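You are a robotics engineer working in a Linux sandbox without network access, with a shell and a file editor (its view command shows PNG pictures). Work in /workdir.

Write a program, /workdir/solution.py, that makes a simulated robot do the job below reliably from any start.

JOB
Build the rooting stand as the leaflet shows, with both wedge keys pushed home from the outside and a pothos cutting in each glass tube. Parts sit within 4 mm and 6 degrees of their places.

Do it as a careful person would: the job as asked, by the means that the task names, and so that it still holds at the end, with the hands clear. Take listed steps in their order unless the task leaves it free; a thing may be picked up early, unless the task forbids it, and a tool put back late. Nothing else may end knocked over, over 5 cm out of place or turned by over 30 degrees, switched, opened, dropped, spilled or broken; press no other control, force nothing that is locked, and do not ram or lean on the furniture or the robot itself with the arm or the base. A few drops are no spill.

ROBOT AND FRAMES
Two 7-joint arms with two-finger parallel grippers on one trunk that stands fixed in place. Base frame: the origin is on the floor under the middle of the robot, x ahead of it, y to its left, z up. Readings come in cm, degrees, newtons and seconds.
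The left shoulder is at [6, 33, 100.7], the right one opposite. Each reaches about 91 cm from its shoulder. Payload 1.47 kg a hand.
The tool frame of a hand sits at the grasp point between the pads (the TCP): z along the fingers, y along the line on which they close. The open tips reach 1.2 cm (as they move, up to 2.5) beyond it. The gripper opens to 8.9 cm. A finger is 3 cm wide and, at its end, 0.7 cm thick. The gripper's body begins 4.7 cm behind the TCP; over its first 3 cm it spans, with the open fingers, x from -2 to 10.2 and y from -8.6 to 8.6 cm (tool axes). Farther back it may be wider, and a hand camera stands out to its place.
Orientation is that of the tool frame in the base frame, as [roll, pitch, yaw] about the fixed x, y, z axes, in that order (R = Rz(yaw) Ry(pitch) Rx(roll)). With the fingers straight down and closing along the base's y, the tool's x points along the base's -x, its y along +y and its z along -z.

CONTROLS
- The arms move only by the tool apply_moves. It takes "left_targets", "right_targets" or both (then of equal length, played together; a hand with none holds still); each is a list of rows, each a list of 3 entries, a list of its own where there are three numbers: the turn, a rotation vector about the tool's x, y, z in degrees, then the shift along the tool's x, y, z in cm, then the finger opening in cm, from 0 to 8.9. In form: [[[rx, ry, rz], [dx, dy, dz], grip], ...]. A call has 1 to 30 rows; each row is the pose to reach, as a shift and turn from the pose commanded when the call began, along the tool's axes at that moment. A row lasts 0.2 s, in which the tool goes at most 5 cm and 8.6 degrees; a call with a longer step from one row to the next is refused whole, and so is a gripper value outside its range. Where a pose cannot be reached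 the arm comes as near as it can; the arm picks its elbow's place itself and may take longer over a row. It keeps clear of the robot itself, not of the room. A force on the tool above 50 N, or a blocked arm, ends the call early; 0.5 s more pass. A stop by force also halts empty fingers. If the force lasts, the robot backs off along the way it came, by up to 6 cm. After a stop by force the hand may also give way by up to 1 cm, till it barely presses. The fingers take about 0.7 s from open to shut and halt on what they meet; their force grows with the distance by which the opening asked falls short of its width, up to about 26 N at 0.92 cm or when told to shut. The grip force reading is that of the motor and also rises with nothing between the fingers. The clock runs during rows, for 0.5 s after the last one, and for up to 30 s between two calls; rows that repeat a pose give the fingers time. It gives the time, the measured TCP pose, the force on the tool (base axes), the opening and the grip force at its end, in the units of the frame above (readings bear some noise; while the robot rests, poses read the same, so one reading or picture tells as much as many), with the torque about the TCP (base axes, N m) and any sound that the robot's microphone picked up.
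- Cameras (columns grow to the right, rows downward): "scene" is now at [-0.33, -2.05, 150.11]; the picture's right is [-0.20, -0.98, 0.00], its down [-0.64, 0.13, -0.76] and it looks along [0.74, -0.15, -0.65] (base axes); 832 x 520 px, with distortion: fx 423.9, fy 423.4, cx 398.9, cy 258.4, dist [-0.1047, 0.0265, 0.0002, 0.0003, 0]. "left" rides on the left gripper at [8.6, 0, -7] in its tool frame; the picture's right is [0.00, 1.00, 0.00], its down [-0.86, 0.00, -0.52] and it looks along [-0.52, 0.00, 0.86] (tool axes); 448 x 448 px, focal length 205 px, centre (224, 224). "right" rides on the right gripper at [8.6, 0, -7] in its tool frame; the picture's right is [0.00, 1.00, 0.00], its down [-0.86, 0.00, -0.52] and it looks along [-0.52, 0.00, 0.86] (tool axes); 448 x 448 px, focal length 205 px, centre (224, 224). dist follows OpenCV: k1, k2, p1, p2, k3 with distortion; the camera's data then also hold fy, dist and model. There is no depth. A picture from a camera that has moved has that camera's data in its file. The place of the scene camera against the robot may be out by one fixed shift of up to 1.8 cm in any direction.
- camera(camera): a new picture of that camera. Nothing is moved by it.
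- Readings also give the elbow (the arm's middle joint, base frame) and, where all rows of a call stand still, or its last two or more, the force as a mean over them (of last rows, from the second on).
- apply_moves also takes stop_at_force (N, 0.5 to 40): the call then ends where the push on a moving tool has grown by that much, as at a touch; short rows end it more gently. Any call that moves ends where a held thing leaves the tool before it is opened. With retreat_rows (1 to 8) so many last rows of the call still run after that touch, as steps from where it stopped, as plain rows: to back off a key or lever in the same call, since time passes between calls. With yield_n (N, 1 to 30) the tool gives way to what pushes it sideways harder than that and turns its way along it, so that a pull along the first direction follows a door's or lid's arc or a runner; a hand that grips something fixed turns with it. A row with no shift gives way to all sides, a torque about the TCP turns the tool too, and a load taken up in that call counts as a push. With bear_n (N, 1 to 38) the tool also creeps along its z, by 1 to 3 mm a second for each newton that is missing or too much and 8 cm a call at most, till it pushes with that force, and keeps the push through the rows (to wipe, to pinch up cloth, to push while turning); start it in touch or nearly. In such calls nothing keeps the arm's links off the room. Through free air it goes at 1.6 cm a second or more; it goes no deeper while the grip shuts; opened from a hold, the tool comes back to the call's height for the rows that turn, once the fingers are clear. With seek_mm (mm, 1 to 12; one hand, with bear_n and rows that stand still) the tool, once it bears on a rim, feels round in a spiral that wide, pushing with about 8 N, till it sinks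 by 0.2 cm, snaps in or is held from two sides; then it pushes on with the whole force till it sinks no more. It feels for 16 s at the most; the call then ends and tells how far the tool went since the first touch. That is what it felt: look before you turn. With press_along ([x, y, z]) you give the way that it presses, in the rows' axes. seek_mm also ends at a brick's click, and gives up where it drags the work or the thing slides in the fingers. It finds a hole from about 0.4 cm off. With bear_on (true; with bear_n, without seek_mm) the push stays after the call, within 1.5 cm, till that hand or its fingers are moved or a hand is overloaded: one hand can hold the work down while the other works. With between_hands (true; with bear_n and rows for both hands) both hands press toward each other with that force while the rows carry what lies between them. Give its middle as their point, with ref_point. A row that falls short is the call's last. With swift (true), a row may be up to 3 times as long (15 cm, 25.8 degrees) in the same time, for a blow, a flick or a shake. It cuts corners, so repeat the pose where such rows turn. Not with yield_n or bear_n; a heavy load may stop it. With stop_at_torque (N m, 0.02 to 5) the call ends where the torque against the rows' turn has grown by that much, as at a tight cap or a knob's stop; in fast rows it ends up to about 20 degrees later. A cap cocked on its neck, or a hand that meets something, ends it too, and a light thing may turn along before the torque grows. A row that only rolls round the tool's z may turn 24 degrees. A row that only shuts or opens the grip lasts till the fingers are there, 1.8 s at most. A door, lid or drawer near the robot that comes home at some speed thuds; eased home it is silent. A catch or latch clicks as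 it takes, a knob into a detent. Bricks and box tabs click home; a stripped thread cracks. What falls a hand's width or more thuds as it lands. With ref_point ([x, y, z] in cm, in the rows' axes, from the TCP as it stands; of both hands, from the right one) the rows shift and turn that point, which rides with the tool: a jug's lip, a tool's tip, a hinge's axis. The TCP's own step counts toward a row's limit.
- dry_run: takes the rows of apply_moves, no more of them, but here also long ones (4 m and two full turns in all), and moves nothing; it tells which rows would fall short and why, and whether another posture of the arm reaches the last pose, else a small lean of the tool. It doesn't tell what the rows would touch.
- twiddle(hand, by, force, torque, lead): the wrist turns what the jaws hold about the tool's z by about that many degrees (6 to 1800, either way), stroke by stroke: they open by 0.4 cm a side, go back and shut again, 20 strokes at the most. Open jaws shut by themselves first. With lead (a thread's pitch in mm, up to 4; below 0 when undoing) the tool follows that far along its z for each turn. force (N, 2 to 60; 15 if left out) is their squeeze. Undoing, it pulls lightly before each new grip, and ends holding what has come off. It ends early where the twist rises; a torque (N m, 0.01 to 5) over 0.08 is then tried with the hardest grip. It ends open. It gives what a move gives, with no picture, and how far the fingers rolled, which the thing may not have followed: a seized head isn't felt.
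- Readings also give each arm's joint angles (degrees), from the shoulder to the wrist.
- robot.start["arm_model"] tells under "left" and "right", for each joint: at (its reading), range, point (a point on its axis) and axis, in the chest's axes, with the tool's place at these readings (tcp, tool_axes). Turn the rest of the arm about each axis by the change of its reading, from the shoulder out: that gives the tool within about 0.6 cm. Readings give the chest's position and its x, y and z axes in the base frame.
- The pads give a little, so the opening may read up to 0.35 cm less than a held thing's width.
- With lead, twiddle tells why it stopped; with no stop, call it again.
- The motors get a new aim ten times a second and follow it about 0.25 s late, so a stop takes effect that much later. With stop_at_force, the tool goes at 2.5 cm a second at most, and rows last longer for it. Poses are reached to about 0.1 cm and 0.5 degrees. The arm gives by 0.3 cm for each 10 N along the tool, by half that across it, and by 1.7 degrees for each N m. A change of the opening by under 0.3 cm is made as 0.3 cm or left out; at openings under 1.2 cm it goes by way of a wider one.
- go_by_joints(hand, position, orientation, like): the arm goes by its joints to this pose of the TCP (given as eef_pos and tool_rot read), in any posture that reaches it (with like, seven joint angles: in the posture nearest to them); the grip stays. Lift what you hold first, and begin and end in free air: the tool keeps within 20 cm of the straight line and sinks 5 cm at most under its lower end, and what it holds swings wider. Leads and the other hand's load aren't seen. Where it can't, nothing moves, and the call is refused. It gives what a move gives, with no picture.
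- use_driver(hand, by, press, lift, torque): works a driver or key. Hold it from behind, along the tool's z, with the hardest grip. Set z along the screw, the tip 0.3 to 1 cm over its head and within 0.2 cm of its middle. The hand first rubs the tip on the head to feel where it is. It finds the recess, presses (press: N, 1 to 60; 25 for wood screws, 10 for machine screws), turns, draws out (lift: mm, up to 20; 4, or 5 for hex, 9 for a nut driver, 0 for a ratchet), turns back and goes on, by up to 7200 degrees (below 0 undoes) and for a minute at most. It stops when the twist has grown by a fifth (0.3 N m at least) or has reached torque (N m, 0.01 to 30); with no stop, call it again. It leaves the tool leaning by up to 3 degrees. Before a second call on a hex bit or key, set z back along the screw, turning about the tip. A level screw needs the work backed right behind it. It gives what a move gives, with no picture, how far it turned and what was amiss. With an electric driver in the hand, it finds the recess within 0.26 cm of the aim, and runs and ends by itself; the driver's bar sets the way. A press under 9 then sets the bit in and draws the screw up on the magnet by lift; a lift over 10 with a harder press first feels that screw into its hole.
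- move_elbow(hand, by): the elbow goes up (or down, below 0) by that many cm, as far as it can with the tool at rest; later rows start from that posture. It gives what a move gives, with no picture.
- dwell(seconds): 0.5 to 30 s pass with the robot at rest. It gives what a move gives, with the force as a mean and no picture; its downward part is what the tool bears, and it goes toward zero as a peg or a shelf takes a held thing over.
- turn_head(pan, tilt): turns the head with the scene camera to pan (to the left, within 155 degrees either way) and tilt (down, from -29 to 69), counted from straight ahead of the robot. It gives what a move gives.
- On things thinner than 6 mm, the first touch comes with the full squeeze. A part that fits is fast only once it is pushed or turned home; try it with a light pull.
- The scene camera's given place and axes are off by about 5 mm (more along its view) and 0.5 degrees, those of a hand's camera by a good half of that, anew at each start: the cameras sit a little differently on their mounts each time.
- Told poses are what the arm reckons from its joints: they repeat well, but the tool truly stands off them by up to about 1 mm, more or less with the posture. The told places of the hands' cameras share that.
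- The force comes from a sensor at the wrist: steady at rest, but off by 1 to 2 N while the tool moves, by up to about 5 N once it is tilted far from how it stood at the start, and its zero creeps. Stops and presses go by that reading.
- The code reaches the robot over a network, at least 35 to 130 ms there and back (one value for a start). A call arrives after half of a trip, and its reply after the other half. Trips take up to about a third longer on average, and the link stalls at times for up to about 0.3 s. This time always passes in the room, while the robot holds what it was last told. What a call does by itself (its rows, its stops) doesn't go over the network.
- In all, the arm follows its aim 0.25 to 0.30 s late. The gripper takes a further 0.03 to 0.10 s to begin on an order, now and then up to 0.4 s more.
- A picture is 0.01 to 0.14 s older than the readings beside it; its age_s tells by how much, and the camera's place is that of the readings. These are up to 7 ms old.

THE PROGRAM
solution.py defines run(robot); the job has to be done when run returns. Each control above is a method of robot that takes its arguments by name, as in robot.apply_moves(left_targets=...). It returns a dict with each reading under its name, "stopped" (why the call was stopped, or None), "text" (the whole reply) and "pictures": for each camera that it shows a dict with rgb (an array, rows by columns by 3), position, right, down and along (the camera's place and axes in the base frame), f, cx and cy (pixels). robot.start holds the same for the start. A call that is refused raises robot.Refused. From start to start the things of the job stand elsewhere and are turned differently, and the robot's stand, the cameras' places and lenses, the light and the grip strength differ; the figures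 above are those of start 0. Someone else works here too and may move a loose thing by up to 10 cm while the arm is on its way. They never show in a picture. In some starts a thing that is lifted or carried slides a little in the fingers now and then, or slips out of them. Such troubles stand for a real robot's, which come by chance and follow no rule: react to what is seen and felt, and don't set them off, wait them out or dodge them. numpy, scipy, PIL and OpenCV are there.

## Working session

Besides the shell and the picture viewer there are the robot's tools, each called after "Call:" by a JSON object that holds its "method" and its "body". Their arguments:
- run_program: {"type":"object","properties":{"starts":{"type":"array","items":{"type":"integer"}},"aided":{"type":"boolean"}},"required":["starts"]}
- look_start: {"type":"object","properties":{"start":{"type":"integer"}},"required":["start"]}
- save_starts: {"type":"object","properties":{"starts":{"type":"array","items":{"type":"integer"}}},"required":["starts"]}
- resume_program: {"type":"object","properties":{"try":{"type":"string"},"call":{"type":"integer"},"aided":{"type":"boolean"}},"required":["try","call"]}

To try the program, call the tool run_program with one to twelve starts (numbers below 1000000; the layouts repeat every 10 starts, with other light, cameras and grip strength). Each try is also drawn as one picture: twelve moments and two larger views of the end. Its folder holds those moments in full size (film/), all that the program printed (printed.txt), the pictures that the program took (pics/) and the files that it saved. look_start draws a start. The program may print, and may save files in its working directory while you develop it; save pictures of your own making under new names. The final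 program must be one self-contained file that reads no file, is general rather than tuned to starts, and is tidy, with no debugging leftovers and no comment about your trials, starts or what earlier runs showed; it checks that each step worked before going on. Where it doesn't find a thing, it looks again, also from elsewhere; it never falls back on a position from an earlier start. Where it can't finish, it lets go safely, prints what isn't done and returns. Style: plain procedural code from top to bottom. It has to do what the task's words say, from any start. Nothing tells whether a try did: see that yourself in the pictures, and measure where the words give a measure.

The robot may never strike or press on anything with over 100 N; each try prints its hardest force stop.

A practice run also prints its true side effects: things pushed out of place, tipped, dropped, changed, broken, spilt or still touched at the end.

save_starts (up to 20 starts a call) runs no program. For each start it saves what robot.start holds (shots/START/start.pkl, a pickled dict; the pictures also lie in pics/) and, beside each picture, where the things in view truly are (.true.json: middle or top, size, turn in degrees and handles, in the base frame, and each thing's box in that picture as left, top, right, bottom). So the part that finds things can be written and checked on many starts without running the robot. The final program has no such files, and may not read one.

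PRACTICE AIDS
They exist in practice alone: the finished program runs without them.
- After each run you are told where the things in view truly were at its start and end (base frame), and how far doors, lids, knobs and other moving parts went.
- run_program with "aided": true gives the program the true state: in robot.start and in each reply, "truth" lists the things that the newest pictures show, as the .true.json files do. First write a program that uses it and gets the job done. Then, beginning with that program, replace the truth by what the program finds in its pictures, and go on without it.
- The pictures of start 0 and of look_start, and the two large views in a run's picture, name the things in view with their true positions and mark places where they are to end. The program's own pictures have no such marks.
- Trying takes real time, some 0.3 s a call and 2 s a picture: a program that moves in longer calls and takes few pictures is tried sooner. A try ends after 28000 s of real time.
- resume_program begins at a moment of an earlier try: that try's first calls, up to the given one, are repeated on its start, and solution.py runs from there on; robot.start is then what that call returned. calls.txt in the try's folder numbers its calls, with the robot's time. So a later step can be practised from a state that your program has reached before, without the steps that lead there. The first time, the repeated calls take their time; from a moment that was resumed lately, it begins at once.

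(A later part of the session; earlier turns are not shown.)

Call:
{"method": "run_program", "body": {"starts": [500,511,522,533,544,555,566,577,588,599,609,613], "aided": false}}

```text
start 500: the program ran to its end; ended at 633 s after 388 calls; force stops 0; side effects: none; picture: runs/034_start500/film.png
truly, at the start (base frame, cm): stand base middle [70.0, 6.4, 75.2], turned -91.0 degrees; stepped upright middle [71.5, 32.1, 81.7], turned -85.0 degrees; wedge key middle [60.5, 22.4, 75.2], turned -118.0 degrees; stepped upright middle [72.0, 26.5, 81.7], turned -85.0 degrees; wedge key middle [56.8, 34.0, 75.2], turned 88.0 degrees; wide rail middle [56.8, 4.7, 74.7], turned -92.0 degrees; long rail middle [79.6, 1.4, 74.7], turned -92.0 degrees; glass tube middle [53.9, -14.6, 81.3], turned -95.0 degrees; pothos cutting middle [61.7, -31.2, 82.4], turned -22.0 degrees; glass tube middle [59.3, -15.1, 81.3], turned -95.0 degrees; pothos cutting middle [67.1, -31.3, 82.4], turned 18.0 degrees; glass tube middle [64.7, -15.6, 81.3], turned -95.0 degrees; pothos cutting middle [72.5, -31.5, 82.4], turned -7.0 degrees; glass tube middle [70.1, -16.1, 81.3], turned -95.0 degrees; pothos cutting middle [77.9, -31.7, 82.4], turned 8.0 degrees; tube holder middle [62.0, -15.3, 75.5], turned -95.0 degrees
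truly, at the end (base frame, cm): stand base middle [70.0, 6.4, 75.2], turned -91.0 degrees; stepped upright middle [70.2, 17.6, 82.3], turned -91.0 degrees; wedge key middle [69.8, -5.1, 88.1], turned -91.0 degrees; stepped upright middle [69.8, -4.9, 82.3], turned -92.0 degrees; wedge key middle [70.2, 17.8, 88.1], turned 89.0 degrees; wide rail middle [70.0, 6.3, 80.5], turned -91.0 degrees; long rail middle [70.0, 6.3, 86.2], turned -91.0 degrees; glass tube middle [70.1, 13.6, 81.5], turned -91.0 degrees; pothos cutting middle [70.1, 13.7, 89.3], turned -19.0 degrees; glass tube middle [70.0, 8.8, 81.5], turned -91.0 degrees; pothos cutting middle [70.0, 8.7, 89.3], turned 19.0 degrees; glass tube middle [70.0, 3.9, 81.5], turned -85.0 degrees; pothos cutting middle [70.0, 3.9, 89.3], turned -6.0 degrees; glass tube middle [69.8, -0.8, 81.5], turned -95.0 degrees; pothos cutting middle [69.8, -0.8, 89.3], turned 9.0 degrees; cutting holder middle [69.8, -31.4, 77.7], turned -92.0 degrees
The rooting stand is built.

start 511: the program ran to its end; ended at 635 s after 384 calls; force stops 0; side effects: none; picture: runs/034_start511/film.png
truly, at the start (base frame, cm): stand base middle [69.9, 2.5, 75.2], turned -93.0 degrees; stepped upright middle [72.9, 36.0, 81.7], turned -86.0 degrees; wedge key middle [65.8, 21.3, 75.2], turned -114.0 degrees; stepped upright middle [73.3, 30.4, 81.7], turned -86.0 degrees; wedge key middle [63.0, 28.8, 75.2], turned 106.0 degrees; wide rail middle [55.1, 8.9, 74.7], turned -86.0 degrees; long rail middle [79.2, 6.4, 74.7], turned -90.0 degrees; glass tube middle [62.2, -18.9, 81.3], turned -85.0 degrees; pothos cutting middle [59.4, -27.4, 82.4], turned -24.0 degrees; glass tube middle [67.6, -18.5,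 81.3], turned -85.0 degrees; pothos cutting middle [64.8, -27.8, 82.4], turned 16.0 degrees; glass tube middle [73.0, -18.0, 81.3], turned -85.0 degrees; pothos cutting middle [70.2, -28.1, 82.4], turned -9.0 degrees; glass tube middle [78.4, -17.6, 81.3], turned -85.0 degrees; pothos cutting middle [75.6, -28.5, 82.4], turned 6.0 degrees; brown box right front ear middle [54.9, -61.3, 74.1], turned to -0.0 degrees (shut 90.0, open 0.0)
truly, at the end (base frame, cm): stand base middle [69.9, 2.5, 75.2], turned -93.0 degrees; stepped upright middle [70.4, 13.7, 82.3], turned -92.0 degrees; wedge key middle [69.4, -9.0, 88.1], turned -93.0 degrees; stepped upright middle [69.4, -8.7, 82.3], turned -93.0 degrees; wedge key middle [70.4, 13.9, 88.1], turned 88.0 degrees; wide rail middle [69.9, 2.5, 80.5], turned -92.0 degrees; long rail middle [69.9, 2.5, 86.2], turned -92.0 degrees; glass tube middle [70.2, 9.7, 81.5], turned -93.0 degrees; pothos cutting middle [70.2, 9.8, 89.3], turned -23.0 degrees; glass tube middle [70.0, 4.8, 81.5], turned -92.0 degrees; pothos cutting middle [70.0, 4.9, 89.3], turned 17.0 degrees; glass tube middle [69.8, 0.0, 81.5], turned -92.0 degrees; pothos cutting middle [69.8, 0.1, 89.3], turned -9.0 degrees; glass tube middle [69.5, -4.7, 81.5], turned -92.0 degrees; pothos cutting middle [69.5, -4.7, 89.3], turned 8.0 degrees; cutting holder middle [67.5, -28.0, 77.7], turned -94.0 degrees
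truly, parts that move: brown box right front ear turns from 90 (shut) to 0 (open) degrees: -0 at the start, -0 to -0 on the way, -0 at the end
The rooting stand is built.

start 522: the program ran to its end; ended at 800 s after 474 calls; force stops 0; side effects: none; picture: runs/034_start522/film.png
truly, at the start (base frame, cm): stand base middle [70.3, 4.9, 75.2], turned -99.0 degrees; stepped upright middle [71.3, 33.9, 81.7], turned -91.0 degrees; wedge key middle [56.8, 27.0, 75.2], turned -78.0 degrees; stepped upright middle [71.2, 28.3, 81.7], turned -91.0 degrees; wedge key middle [64.6, 35.8, 75.2], turned 91.0 degrees; wide rail middle [55.0, 8.4, 74.7], turned -90.0 degrees; long rail middle [81.0, 4.0, 74.7], turned -90.0 degrees; glass tube middle [55.8, -18.5, 81.3], turned -77.0 degrees; pothos cutting middle [58.7, -26.3, 82.4], turned -27.0 degrees; glass tube middle [61.1, -17.3, 81.3], turned -77.0 degrees; pothos cutting middle [64.0, -27.0, 82.4], turned 13.0 degrees; glass tube middle [66.3, -16.0, 81.3], turned -77.0 degrees; pothos cutting middle [69.4, -27.7, 82.4], turned -12.0 degrees; glass tube middle [71.6, -14.7, 81.3], turned -77.0 degrees; pothos cutting middle [74.7, -28.4, 82.4], turned 3.0 degrees; cutting holder middle [66.7, -27.3, 77.7], turned -97.0 degrees
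truly, at the end (base frame, cm): stand base middle [70.3, 4.9, 75.2], turned -99.0 degrees; stepped upright middle [72.0, 16.0, 82.4], turned -99.0 degrees; wedge key middle [68.6, -6.4, 88.1], turned -99.0 degrees; stepped upright middle [68.6, -6.2, 82.3], turned -99.0 degrees; wedge key middle [72.1, 16.2, 88.1], turned 81.0 degrees; wide rail middle [70.3, 4.9, 80.6], turned -99.0 degrees; long rail middle [70.3, 4.9, 86.3], turned -99.0 degrees; glass tube middle [71.4, 12.0, 81.5], turned -105.0 degrees; pothos cutting middle [71.4, 12.1, 89.3], turned -19.0 degrees; glass tube middle [70.7, 7.3, 81.5], turned -99.0 degrees; pothos cutting middle [70.7, 7.3, 89.3], turned 11.0 degrees; glass tube middle [70.0, 2.5, 81.5], turned -98.0 degrees; pothos cutting middle [69.9, 2.6, 89.3], turned -15.0 degrees; glass tube middle [69.2, -2.2, 81.5], turned -99.0 degrees; pothos cutting middle [69.3, -2.3, 89.3], turned 3.0 degrees; cutting holder middle [66.7, -27.3, 77.7], turned -97.0 degrees
Try 1: the upright 1 slipped out of the fingers
Try 1: the cutting 4 slipped out of the fingers
The rooting stand is built.

start 533: the program ran to its end; ended at 637 s after 401 calls; force stops 0; side effects: none; picture: runs/034_start533/film.png
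truly, at the start (base frame, cm): stand base middle [69.8, 4.5, 75.2], turned -93.0 degrees; stepped upright middle [70.3, 34.7, 81.7], turned -70.0 degrees; wedge key middle [59.3, 23.7, 75.2], turned -83.0 degrees; stepped upright middle [72.2, 29.4, 81.7], turned -70.0 degrees; wedge key middle [62.2, 36.2, 75.2], turned 118.0 degrees; wide rail middle [55.2, 6.1, 74.7], turned -100.0 degrees; long rail middle [81.3, 5.7, 74.7], turned -88.0 degrees; glass tube middle [52.6, -16.8, 81.3], turned -89.0 degrees; pothos cutting middle [60.2, -30.1, 82.4], turned -24.0 degrees; glass tube middle [58.0, -16.7, 81.3], turned -89.0 degrees; pothos cutting middle [65.6, -30.4, 82.4], turned 16.0 degrees; glass tube middle [63.4, -16.6, 81.3], turned -89.0 degrees; pothos cutting middle [71.0, -30.8, 82.4], turned -9.0 degrees; glass tube middle [68.8, -16.5, 81.3], turned -89.0 degrees; pothos cutting middle [76.4, -31.2, 82.4], turned 6.0 degrees; tube holder middle [60.7, -16.6, 75.5], turned -89.0 degrees
truly, at the end (base frame, cm): stand base middle [69.8, 4.5, 75.2], turned -93.0 degrees; stepped upright middle [70.5, 15.7, 82.3], turned -93.0 degrees; wedge key middle [69.2, -6.9, 88.1], turned -93.0 degrees; stepped upright middle [69.2, -6.7, 82.3], turned -93.0 degrees; wedge key middle [70.5, 15.9, 88.1], turned 87.0 degrees; wide rail middle [69.9, 4.5, 80.5], turned -93.0 degrees; long rail middle [69.9, 4.5, 86.2], turned -93.0 degrees; glass tube middle [70.3, 11.7, 81.5], turned -94.0 degrees; pothos cutting middle [70.2, 11.8, 89.3], turned -24.0 degrees; glass tube middle [70.0, 6.9, 81.5], turned -93.0 degrees; pothos cutting middle [70.0, 7.0, 89.3], turned 16.0 degrees; glass tube middle [69.7, 2.1, 81.5], turned -93.0 degrees; pothos cutting middle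 [69.7, 2.2, 89.3], turned -9.0 degrees; glass tube middle [69.4, -2.7, 81.5], turned -94.0 degrees; pothos cutting middle [69.4, -2.7, 89.3], turned 7.0 degrees; cutting holder middle [68.3, -30.6, 77.7], turned -94.0 degrees
The rooting stand is built.

start 544: the program ran to its end; ended at 655 s after 405 calls; force stops 0; side effects: none; picture: runs/034_start544/film.png
truly, at the start (base frame, cm): stand base middle [70.2, 3.8, 75.2], turned -99.0 degrees; stepped upright middle [72.1, 34.4, 81.7], turned -95.0 degrees; wedge key middle [57.1, 27.6, 75.2], turned -118.0 degrees; stepped upright middle [71.5, 28.8, 81.7], turned -95.0 degrees; wedge key middle [53.0, 25.8, 75.2], turned 95.0 degrees; wide rail middle [58.1, 6.6, 74.7], turned -86.0 degrees; long rail middle [81.9, -2.3, 74.7], turned -90.0 degrees; glass tube middle [56.8, -19.3, 81.3], turned -84.0 degrees; pothos cutting middle [53.4, -29.5, 82.4], turned -19.0 degrees; glass tube middle [62.2, -18.7, 81.3], turned -84.0 degrees; pothos cutting middle [58.8, -29.5, 82.4], turned 21.0 degrees; glass tube middle [67.6, -18.2, 81.3], turned -84.0 degrees; pothos cutting middle [64.2, -29.4, 82.4], turned -4.0 degrees; glass tube middle [72.9, -17.6, 81.3], turned -84.0 degrees; pothos cutting middle [69.6, -29.3, 82.4], turned 11.0 degrees; cutting holder middle [61.5, -29.4, 77.7], turned -89.0 degrees
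truly, at the end (base frame, cm): stand base middle [70.2, 3.8, 75.2], turned -99.0 degrees; stepped upright middle [72.0, 14.9, 82.4], turned -99.0 degrees; wedge key middle [68.4, -7.5, 88.1], turned -99.0 degrees; stepped upright middle [68.5, -7.3, 82.3], turned -99.0 degrees; wedge key middle [72.0, 15.2, 88.1], turned 81.0 degrees; wide rail middle [70.2, 3.8, 80.6], turned -99.0 degrees; long rail middle [70.2, 3.8, 86.3], turned -99.0 degrees; glass tube middle [71.3, 10.9, 81.5], turned -95.0 degrees; pothos cutting middle [71.3, 11.0, 89.3], turned -28.0 degrees; glass tube middle [70.6, 6.1, 81.5], turned -99.0 degrees; pothos cutting middle [70.6, 6.2, 89.3], turned 9.0 degrees; glass tube middle [69.9, 1.5, 81.5], turned -99.0 degrees; pothos cutting middle [69.9, 1.5, 89.3], turned -17.0 degrees; glass tube middle [69.1, -3.3, 81.5], turned -99.0 degrees; pothos cutting middle [69.1, -3.3, 89.3], turned 2.0 degrees; cutting holder middle [61.6, -29.4, 77.7], turned -90.0 degrees
Try 1: the upright 2 slid in the fingers and was put back
The rooting stand is built.

start 555: the program ran to its end; ended at 621 s after 389 calls; force stops 0; side effects: none; picture: runs/034_start555/film.png
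truly, at the start (base frame, cm): stand base middle [70.2, 5.9, 75.2], turned -89.0 degrees; stepped upright middle [69.1, 32.1, 81.7], turned -81.0 degrees; wedge key middle [56.2, 26.8, 75.2], turned -108.0 degrees; stepped upright middle [69.9, 26.6, 81.7], turned -81.0 degrees; wedge key middle [60.4, 23.6, 75.2], turned 87.0 degrees; wide rail middle [56.8, 5.7, 74.7], turned -93.0 degrees; long rail middle [81.2, 8.2, 74.7], turned -95.0 degrees; glass tube middle [56.1, -14.2, 81.3], turned -104.0 degrees; pothos cutting middle [64.1, -29.3, 82.4], turned -34.0 degrees; glass tube middle [61.3, -15.6, 81.3], turned -104.0 degrees; pothos cutting middle [69.3, -30.6, 82.4], turned 6.0 degrees; glass tube middle [66.5, -16.9, 81.3], turned -104.0 degrees; pothos cutting middle [74.6, -31.9, 82.4], turned -19.0 degrees; glass tube middle [71.8, -18.3, 81.3], turned -104.0 degrees; pothos cutting middle [79.8, -33.2, 82.4], turned -4.0 degrees; brown box right front ear middle [54.9, -61.3, 74.1], turned to -0.0 degrees (shut 90.0, open 0.0)
truly, at the end (base frame, cm): stand base middle [70.2, 5.9, 75.2], turned -89.0 degrees; stepped upright middle [70.0, 17.1, 82.3], turned -89.0 degrees; wedge key middle [70.3, -5.6, 88.1], turned -89.0 degrees; stepped upright middle [70.3, -5.3, 82.3], turned -89.0 degrees; wedge key middle [70.0, 17.3, 88.1], turned 91.0 degrees; wide rail middle [70.2, 5.9, 80.5], turned -89.0 degrees; long rail middle [70.2, 5.9, 86.2], turned -89.0 degrees; glass tube middle [70.1, 13.0, 81.5], turned -89.0 degrees; pothos cutting middle [70.0, 13.1, 89.3], turned -22.0 degrees; glass tube middle [70.1, 8.2, 81.5], turned -90.0 degrees; pothos cutting middle [70.1, 8.3, 89.3], turned 20.0 degrees; glass tube middle [70.2, 3.4, 81.5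], turned -89.0 degrees; pothos cutting middle [70.2, 3.5, 89.3], turned -6.0 degrees; glass tube middle [70.3, -1.3, 81.5], turned -89.0 degrees; pothos cutting middle [70.3, -1.4, 89.3], turned 11.0 degrees; cutting holder middle [72.0, -31.2, 77.7], turned -104.0 degrees
truly, parts that move: brown box right front ear turns from 90 (shut) to 0 (open) degrees: -0 at the start, -0 to -0 on the way, -0 at the end
The rooting stand is built.

start 566: the program ran to its end; ended at 659 s after 387 calls; force stops 0; side effects: none; picture: runs/034_start566/film.png
truly, at the start (base frame, cm): stand base middle [71.2, 7.3, 75.2], turned -87.0 degrees; stepped upright middle [71.6, 32.0, 81.7], turned -86.0 degrees; wedge key middle [54.5, 24.6, 75.2], turned -95.0 degrees; stepped upright middle [71.9, 26.4, 81.7], turned -86.0 degrees; wedge key middle [63.0, 36.0, 75.2], turned 55.0 degrees; wide rail middle [57.6, 3.1, 74.7], turned -96.0 degrees; long rail middle [81.8, 4.3, 74.7], turned -91.0 degrees; glass tube middle [57.0, -16.0, 81.3], turned -93.0 degrees; pothos cutting middle [61.3, -31.4, 82.4], turned 2.0 degrees; glass tube middle [62.3, -16.3, 81.3], turned -93.0 degrees; pothos cutting middle [66.3, -29.4, 82.4], turned 42.0 degrees; glass tube middle [67.7, -16.6, 81.3], turned -93.0 degrees; pothos cutting middle [71.3, -27.3, 82.4], turned 17.0 degrees; glass tube middle [73.1, -16.9, 81.3], turned -93.0 degrees; pothos cutting middle [76.3, -25.3, 82.4], turned 32.0 degrees; brown box right side middle [54.9, -70.8, 74.1], turned to 0.0 degrees (shut 90.0, open 0.0)
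truly, at the end (base frame, cm): stand base middle [71.2, 7.3, 75.2], turned -87.0 degrees; stepped upright middle [70.7, 18.5, 82.3], turned -87.0 degrees; wedge key middle [71.8, -4.1, 88.1], turned -87.0 degrees; stepped upright middle [71.8, -3.9, 82.3], turned -88.0 degrees; wedge key middle [70.7, 18.7, 88.1], turned 93.0 degrees; wide rail middle [71.3, 7.3, 80.5], turned -87.0 degrees; long rail middle [71.3, 7.3, 86.2], turned -87.0 degrees; glass tube middle [70.9, 14.5, 81.5], turned -87.0 degrees; pothos cutting middle [70.9, 14.5, 89.3], turned -18.0 degrees; glass tube middle [71.1, 9.7, 81.5], turned -87.0 degrees; pothos cutting middle [71.1, 9.7, 89.3], turned 22.0 degrees; glass tube middle [71.4, 4.9, 81.5], turned -87.0 degrees; pothos cutting middle [71.4, 4.9, 89.3], turned -2.0 degrees; glass tube middle [71.5, 0.1, 81.6], turned -87.0 degrees; pothos cutting middle [71.6, 0.1, 89.3], turned 13.0 degrees; cutting holder middle [68.8, -28.3, 77.7], turned -68.0 degrees
truly, parts that move: brown box right side turns from 90 (shut) to 0 (open) degrees: 0 at the start, 0 to 0 on the way, 0 at the end
The rooting stand is built.

start 577: the program ran to its end; ended at 632 s after 395 calls; force stops 0; side effects: none; picture: runs/034_start577/film.png
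truly, at the start (base frame, cm): stand base middle [70.6, 7.7, 75.2], turned -92.0 degrees; stepped upright middle [71.5, 33.3, 81.7], turned -84.0 degrees; wedge key middle [62.4, 20.9, 75.2], turned -92.0 degrees; stepped upright middle [72.1, 27.7, 81.7], turned -84.0 degrees; wedge key middle [59.0, 31.7, 75.2], turned 68.0 degrees; wide rail middle [58.8, 3.6, 74.7], turned -87.0 degrees; long rail middle [81.0, 4.0, 74.7], turned -90.0 degrees; glass tube middle [58.7, -17.5, 81.3], turned -93.0 degrees; pothos cutting middle [58.8, -29.4, 82.4], turned -18.0 degrees; glass tube middle [64.1, -17.8, 81.3], turned -93.0 degrees; pothos cutting middle [64.2, -29.1, 82.4], turned 22.0 degrees; glass tube middle [69.5, -18.1, 81.3], turned -93.0 degrees; pothos cutting middle [69.6, -28.9, 82.4], turned -3.0 degrees; glass tube middle [74.9, -18.4, 81.3], turned -93.0 degrees; pothos cutting middle [75.0, -28.7, 82.4], turned 12.0 degrees; brown box right front ear middle [54.9, -61.3, 74.1], turned to -0.0 degrees (shut 90.0, open 0.0)
truly, at the end (base frame, cm): stand base middle [70.6, 7.7, 75.2], turned -92.0 degrees; stepped upright middle [71.1, 18.9, 82.3], turned -92.0 degrees; wedge key middle [70.2, -3.7, 88.1], turned -93.0 degrees; stepped upright middle [70.2, -3.5, 82.4], turned -93.0 degrees; wedge key middle [71.1, 19.2, 88.1], turned 88.0 degrees; wide rail middle [70.7, 7.7, 80.6], turned -92.0 degrees; long rail middle [70.7, 7.7, 86.3], turned -92.0 degrees; glass tube middle [71.0, 14.9, 81.5], turned -92.0 degrees; pothos cutting middle [71.0, 14.9, 89.3], turned -24.0 degrees; glass tube middle [70.8, 10.1, 81.5], turned -92.0 degrees; pothos cutting middle [70.7, 10.1, 89.3], turned 17.0 degrees; glass tube middle [70.6, 5.3, 81.5],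 turned -93.0 degrees; pothos cutting middle [70.6, 5.4, 89.3], turned -9.0 degrees; glass tube middle [70.3, 0.6, 81.5], turned -91.0 degrees; pothos cutting middle [70.3, 0.5, 89.3], turned 8.0 degrees; cutting holder middle [66.9, -29.0, 77.7], turned -88.0 degrees
truly, parts that move: brown box right front ear turns from 90 (shut) to 0 (open) degrees: -0 at the start, -0 to -0 on the way, -0 at the end
The rooting stand is built.

start 588: the program ran to its end; ended at 635 s after 386 calls; force stops 0; side effects: none; picture: runs/034_start588/film.png
truly, at the start (base frame, cm): stand base middle [69.2, 2.0, 75.2], turned -88.0 degrees; stepped upright middle [73.3, 35.0, 81.7], turned -88.0 degrees; wedge key middle [68.5, 22.1, 75.2], turned -73.0 degrees; stepped upright middle [73.5, 29.4, 81.7], turned -88.0 degrees; wedge key middle [61.1, 19.7, 75.2], turned 87.0 degrees; wide rail middle [58.2, 1.6, 74.7], turned -85.0 degrees; long rail middle [80.7, 3.3, 74.7], turned -89.0 degrees; glass tube middle [55.8, -18.9, 81.3], turned -91.0 degrees; pothos cutting middle [64.7, -28.1, 82.4], turned -23.0 degrees; glass tube middle [61.2, -19.0, 81.3], turned -91.0 degrees; pothos cutting middle [70.1, -28.4, 82.4], turned 17.0 degrees; glass tube middle [66.6, -19.0, 81.3], turned -91.0 degrees; pothos cutting middle [75.5, -28.6, 82.4], turned -8.0 degrees; glass tube middle [72.0, -19.1, 81.3], turned -91.0 degrees; pothos cutting middle [80.8, -28.9, 82.4], turned 7.0 degrees; brown box right front ear middle [54.9, -61.3, 74.1], turned to -0.0 degrees (shut 90.0, open 0.0)
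truly, at the end (base frame, cm): stand base middle [69.2, 2.0, 75.2], turned -88.0 degrees; stepped upright middle [68.7, 13.1, 82.3], turned -87.0 degrees; wedge key middle [69.7, -9.5, 88.1], turned -88.0 degrees; stepped upright middle [69.7, -9.3, 82.3], turned -87.0 degrees; wedge key middle [68.8, 13.3, 88.1], turned 92.0 degrees; wide rail middle [69.2, 1.9, 80.5], turned -87.0 degrees; long rail middle [69.2, 1.9, 86.2], turned -88.0 degrees; glass tube middle [68.9, 9.1, 81.5], turned -87.0 degrees; pothos cutting middle [68.9, 9.2, 89.3], turned -18.0 degrees; glass tube middle [69.1, 4.3, 81.5], turned -87.0 degrees; pothos cutting middle [69.1, 4.4, 89.3], turned 21.0 degrees; glass tube middle [69.3, -0.5, 81.5], turned -88.0 degrees; pothos cutting middle [69.3, -0.4, 89.3], turned -3.0 degrees; glass tube middle [69.4, -5.2, 81.5], turned -84.0 degrees; pothos cutting middle [69.5, -5.3, 89.3], turned 13.0 degrees; tube holder middle [63.9, -19.0, 75.5], turned -91.0 degrees
truly, parts that move: brown box right front ear turns from 90 (shut) to 0 (open) degrees: -0 at the start, -0 to -0 on the way, -0 at the end
The rooting stand is built.

start 599: the program ran to its end; ended at 683 s after 417 calls; force stops 0; side effects: none; picture: runs/034_start599/film.png
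truly, at the start (base frame, cm): stand base middle [71.8, 8.3, 75.2], turned -89.0 degrees; stepped upright middle [78.7, 33.4, 81.7], turned -120.0 degrees; wedge key middle [56.2, 26.1, 75.2], turned -123.0 degrees; stepped upright middle [75.8, 28.6, 81.7], turned -120.0 degrees; wedge key middle [51.9, 19.0, 75.2], turned 78.0 degrees; wide rail middle [60.0, 4.2, 74.7], turned -83.0 degrees; long rail middle [81.7, -1.8, 74.7], turned -90.0 degrees; glass tube middle [57.4, -14.1, 81.3], turned -89.0 degrees; pothos cutting middle [58.5, -28.6, 82.4], turned -11.0 degrees; glass tube middle [62.8, -14.0, 81.3], turned -89.0 degrees; pothos cutting middle [63.8, -27.7, 82.4], turned 29.0 degrees; glass tube middle [68.2, -13.9, 81.3], turned -89.0 degrees; pothos cutting middle [69.1, -26.9, 82.4], turned 4.0 degrees; glass tube middle [73.6, -13.8, 81.3], turned -89.0 degrees; pothos cutting middle [74.5, -26.0, 82.4], turned 19.0 degrees; cutting holder middle [66.5, -27.3, 77.7], turned -81.0 degrees
truly, at the end (base frame, cm): stand base middle [71.9, 8.3, 75.2], turned -89.0 degrees; stepped upright middle [71.7, 19.5, 82.3], turned -89.0 degrees; wedge key middle [72.1, -3.2, 88.1], turned -89.0 degrees; stepped upright middle [72.1, -2.9, 82.3], turned -89.0 degrees; wedge key middle [71.8, 19.7, 88.1], turned 91.0 degrees; wide rail middle [71.9, 8.3, 80.5], turned -89.0 degrees; long rail middle [71.9, 8.3, 86.2], turned -89.0 degrees; glass tube middle [71.8, 15.4, 81.5], turned -89.0 degrees; pothos cutting middle [71.8, 15.5, 89.3], turned -21.0 degrees; glass tube middle [71.9, 10.7, 81.5], turned -84.0 degrees; pothos cutting middle [71.9, 10.7, 89.3], turned 21.0 degrees; glass tube middle [72.0, 5.8, 81.5], turned -89.0 degrees; pothos cutting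 middle [71.9, 5.9, 89.3], turned -5.0 degrees; glass tube middle [72.0, 1.1, 81.5], turned -97.0 degrees; pothos cutting middle [72.0, 1.1, 89.3], turned 11.0 degrees; cutting holder middle [66.5, -27.3, 77.7], turned -81.0 degrees
Try 1: the tube 2 slipped out of the fingers
The rooting stand is built.

start 609: the program ran to its end; ended at 664 s after 396 calls; force stops 0; side effects: none; picture: runs/034_start609/film.png
truly, at the start (base frame, cm): stand base middle [71.8, 8.3, 75.2], turned -89.0 degrees; stepped upright middle [78.7, 33.4, 81.7], turned -120.0 degrees; wedge key middle [56.2, 26.1, 75.2], turned -123.0 degrees; stepped upright middle [75.8, 28.6, 81.7], turned -120.0 degrees; wedge key middle [51.9, 19.0, 75.2], turned 78.0 degrees; wide rail middle [60.0, 4.2, 74.7], turned -83.0 degrees; long rail middle [81.7, -1.8, 74.7], turned -90.0 degrees; glass tube middle [57.4, -14.1, 81.3], turned -89.0 degrees; pothos cutting middle [58.5, -28.6, 82.4], turned -11.0 degrees; glass tube middle [62.8, -14.0, 81.3], turned -89.0 degrees; pothos cutting middle [63.8, -27.7, 82.4], turned 29.0 degrees; glass tube middle [68.2, -13.9, 81.3], turned -89.0 degrees; pothos cutting middle [69.1, -26.9, 82.4], turned 4.0 degrees; glass tube middle [73.6, -13.8, 81.3], turned -89.0 degrees; pothos cutting middle [74.5, -26.0, 82.4], turned 19.0 degrees; cutting holder middle [66.5, -27.3, 77.7], turned -81.0 degrees
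truly, at the end (base frame, cm): stand base middle [71.9, 8.3, 75.2], turned -89.0 degrees; stepped upright middle [71.7, 19.5, 82.3], turned -89.0 degrees; wedge key middle [72.1, -3.2, 88.1], turned -89.0 degrees; stepped upright middle [72.0, -3.0, 82.3], turned -89.0 degrees; wedge key middle [71.7, 19.7, 88.1], turned 91.0 degrees; wide rail middle [71.9, 8.2, 80.5], turned -89.0 degrees; long rail middle [71.9, 8.3, 86.2], turned -89.0 degrees; glass tube middle [71.8, 15.4, 81.5], turned -89.0 degrees; pothos cutting middle [71.7, 15.5, 89.3], turned -17.0 degrees; glass tube middle [71.9, 10.7, 81.5], turned -89.0 degrees; pothos cutting middle [71.9, 10.7, 89.3], turned 21.0 degrees; glass tube middle [71.9, 5.8, 81.5], turned -89.0 degrees; pothos cutting middle [71.9, 5.8, 89.3], turned -4.0 degrees; glass tube middle [72.0, 1.0, 81.5], turned -89.0 degrees; pothos cutting middle [72.0, 1.0, 89.3], turned 12.0 degrees; cutting holder middle [66.5, -27.3, 77.7], turned -81.0 degrees
Try 1: the wide rail does not come to rest in its seat
The rooting stand is built.

start 613: the program ran to its end; ended at 694 s after 446 calls; force stops 0; side effects: none; picture: runs/034_start613/film.png
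truly, at the start (base frame, cm): stand base middle [69.8, 4.5, 75.2], turned -93.0 degrees; stepped upright middle [70.3, 34.7, 81.7], turned -70.0 degrees; wedge key middle [59.3, 23.7, 75.2], turned -83.0 degrees; stepped upright middle [72.2, 29.4, 81.7], turned -70.0 degrees; wedge key middle [62.2, 36.2, 75.2], turned 118.0 degrees; wide rail middle [55.2, 6.1, 74.7], turned -100.0 degrees; long rail middle [81.3, 5.7, 74.7], turned -88.0 degrees; glass tube middle [52.6, -16.8, 81.3], turned -89.0 degrees; pothos cutting middle [60.2, -30.1, 82.4], turned -24.0 degrees; glass tube middle [58.0, -16.7, 81.3], turned -89.0 degrees; pothos cutting middle [65.6, -30.4, 82.4], turned 16.0 degrees; glass tube middle [63.4, -16.6, 81.3], turned -89.0 degrees; pothos cutting middle [71.0, -30.8, 82.4], turned -9.0 degrees; glass tube middle [68.8, -16.5, 81.3], turned -89.0 degrees; pothos cutting middle [76.4, -31.2, 82.4], turned 6.0 degrees; brown box right front ear middle [54.9, -61.3, 74.1], turned to -0.0 degrees (shut 90.0, open 0.0)
truly, at the end (base frame, cm): stand base middle [69.8, 4.5, 75.2], turned -94.0 degrees; stepped upright middle [70.6, 15.7, 82.3], turned -94.0 degrees; wedge key middle [69.1, -6.9, 88.1], turned -94.0 degrees; stepped upright middle [69.2, -6.7, 82.3], turned -94.0 degrees; wedge key middle [70.6, 16.0, 88.1], turned 86.0 degrees; wide rail middle [69.9, 4.5, 80.5], turned -94.0 degrees; long rail middle [69.9, 4.5, 86.2], turned -94.0 degrees; glass tube middle [70.3, 11.8, 81.5], turned -88.0 degrees; pothos cutting middle [70.3, 11.8, 89.3], turned -24.0 degrees; glass tube middle [70.0, 6.9, 81.5], turned -94.0 degrees; pothos cutting middle [70.0, 6.9, 89.3], turned 16.0 degrees; glass tube middle [69.8, 2.1, 81.5],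 turned -93.0 degrees; pothos cutting middle [69.7, 2.1, 89.3], turned -9.0 degrees; glass tube middle [69.5, -2.7, 81.5], turned -93.0 degrees; pothos cutting middle [69.4, -2.6, 89.3], turned 7.0 degrees; cutting holder middle [68.3, -30.6, 77.7], turned -94.0 degrees
truly, parts that move: brown box right front ear turns from 90 (shut) to 0 (open) degrees: -0 at the start, -0 to -0 on the way, -0 at the end
Try 1: the long rail slipped out of the fingers
Try 1: the tube 3 slipped out of the fingers
The rooting stand is built.
```

```bash
cd /workdir && python3 - <<'E'
from PIL import Image, ImageDraw
import glob
W=Image.new('RGB',(448*4,260*3))
for k,d in enumerate(sorted(glob.glob('runs/034_start*'))):
    im=Image.open(sorted(glob.glob(d+'/pics/*.png'))[-1]).convert('RGB').crop((0,100,448,360))
    ImageDraw.Draw(im).text((400,5),d[-3:],fill=(255,0,0))
    W.paste(im,((k%4)*448,(k//4)*260))
W.save('view/end12.png')
E
cmp solution.py runs/034_start613/solution.py && cmp solution.py runs/032_start400/solution.py && echo same; cat runs/032_*/printed.txt runs/034_*/printed.txt | sed 's/Try [0-9]: //' | sort | uniq -c
```

```text
same
     22 The rooting stand is built.
      1 the cutting 4 slipped out of the fingers
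      1 the key 1 slipped out of the fingers
      1 the key 2 slipped out of the fingers
      1 the long rail slipped out of the fingers
      1 the tube 1 slipped out of the fingers
      1 the tube 2 slipped out of the fingers
      1 the tube 3 slipped out of the fingers
      1 the upright 1 does not come to rest in its seat
      1 the upright 1 slid in the fingers and was put back
      1 the upright 1 slipped out of the fingers
      3 the upright 2 slid in the fingers and was put back
      1 the wide rail does not come to rest in its seat
```

View /workdir/view/end12.png

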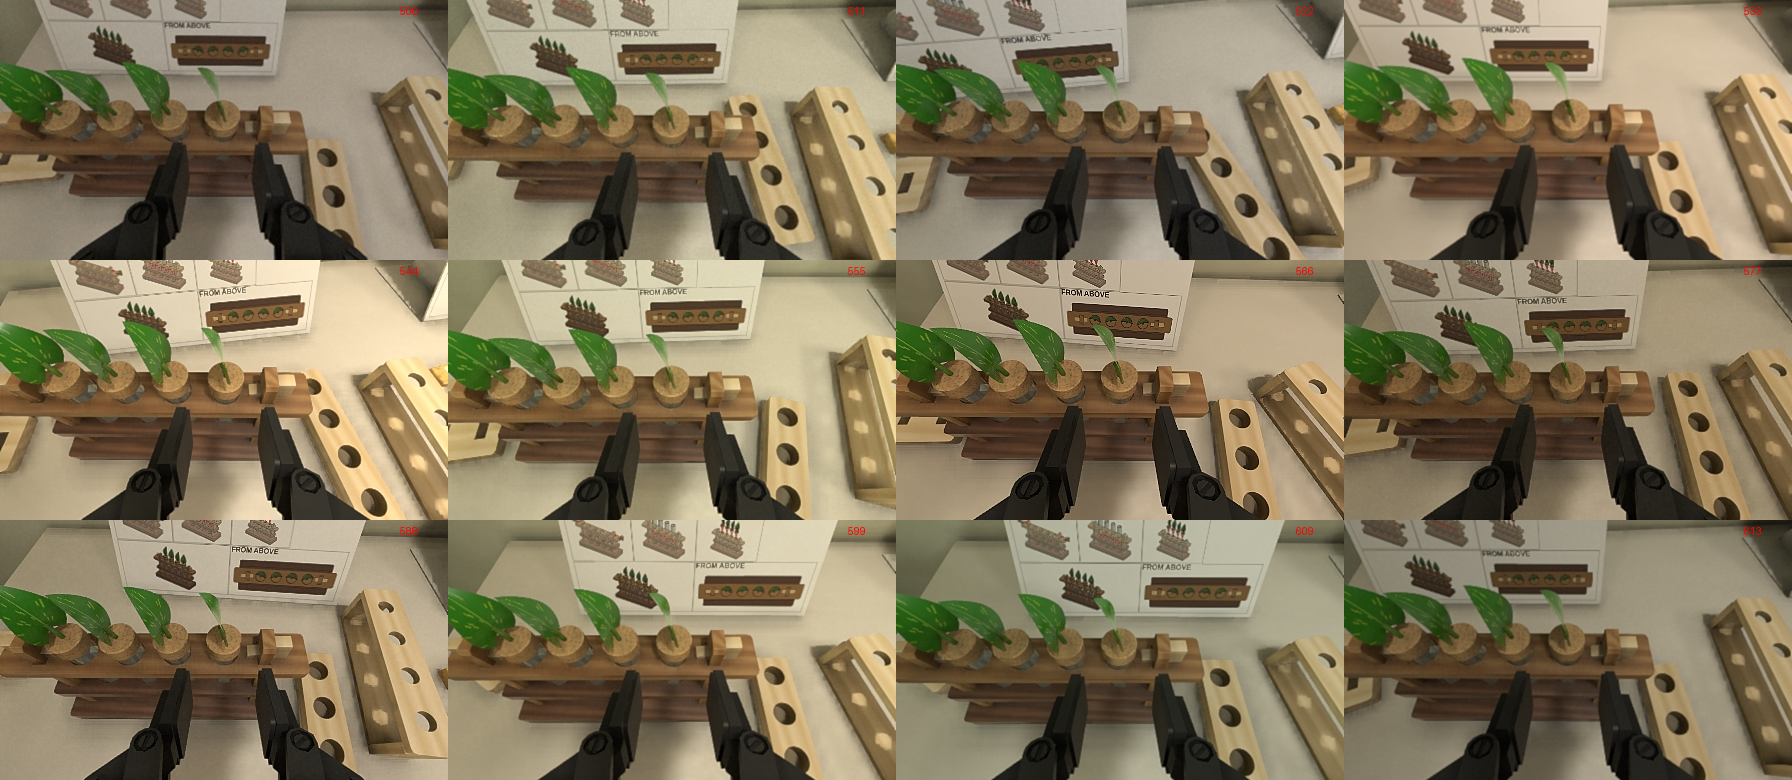

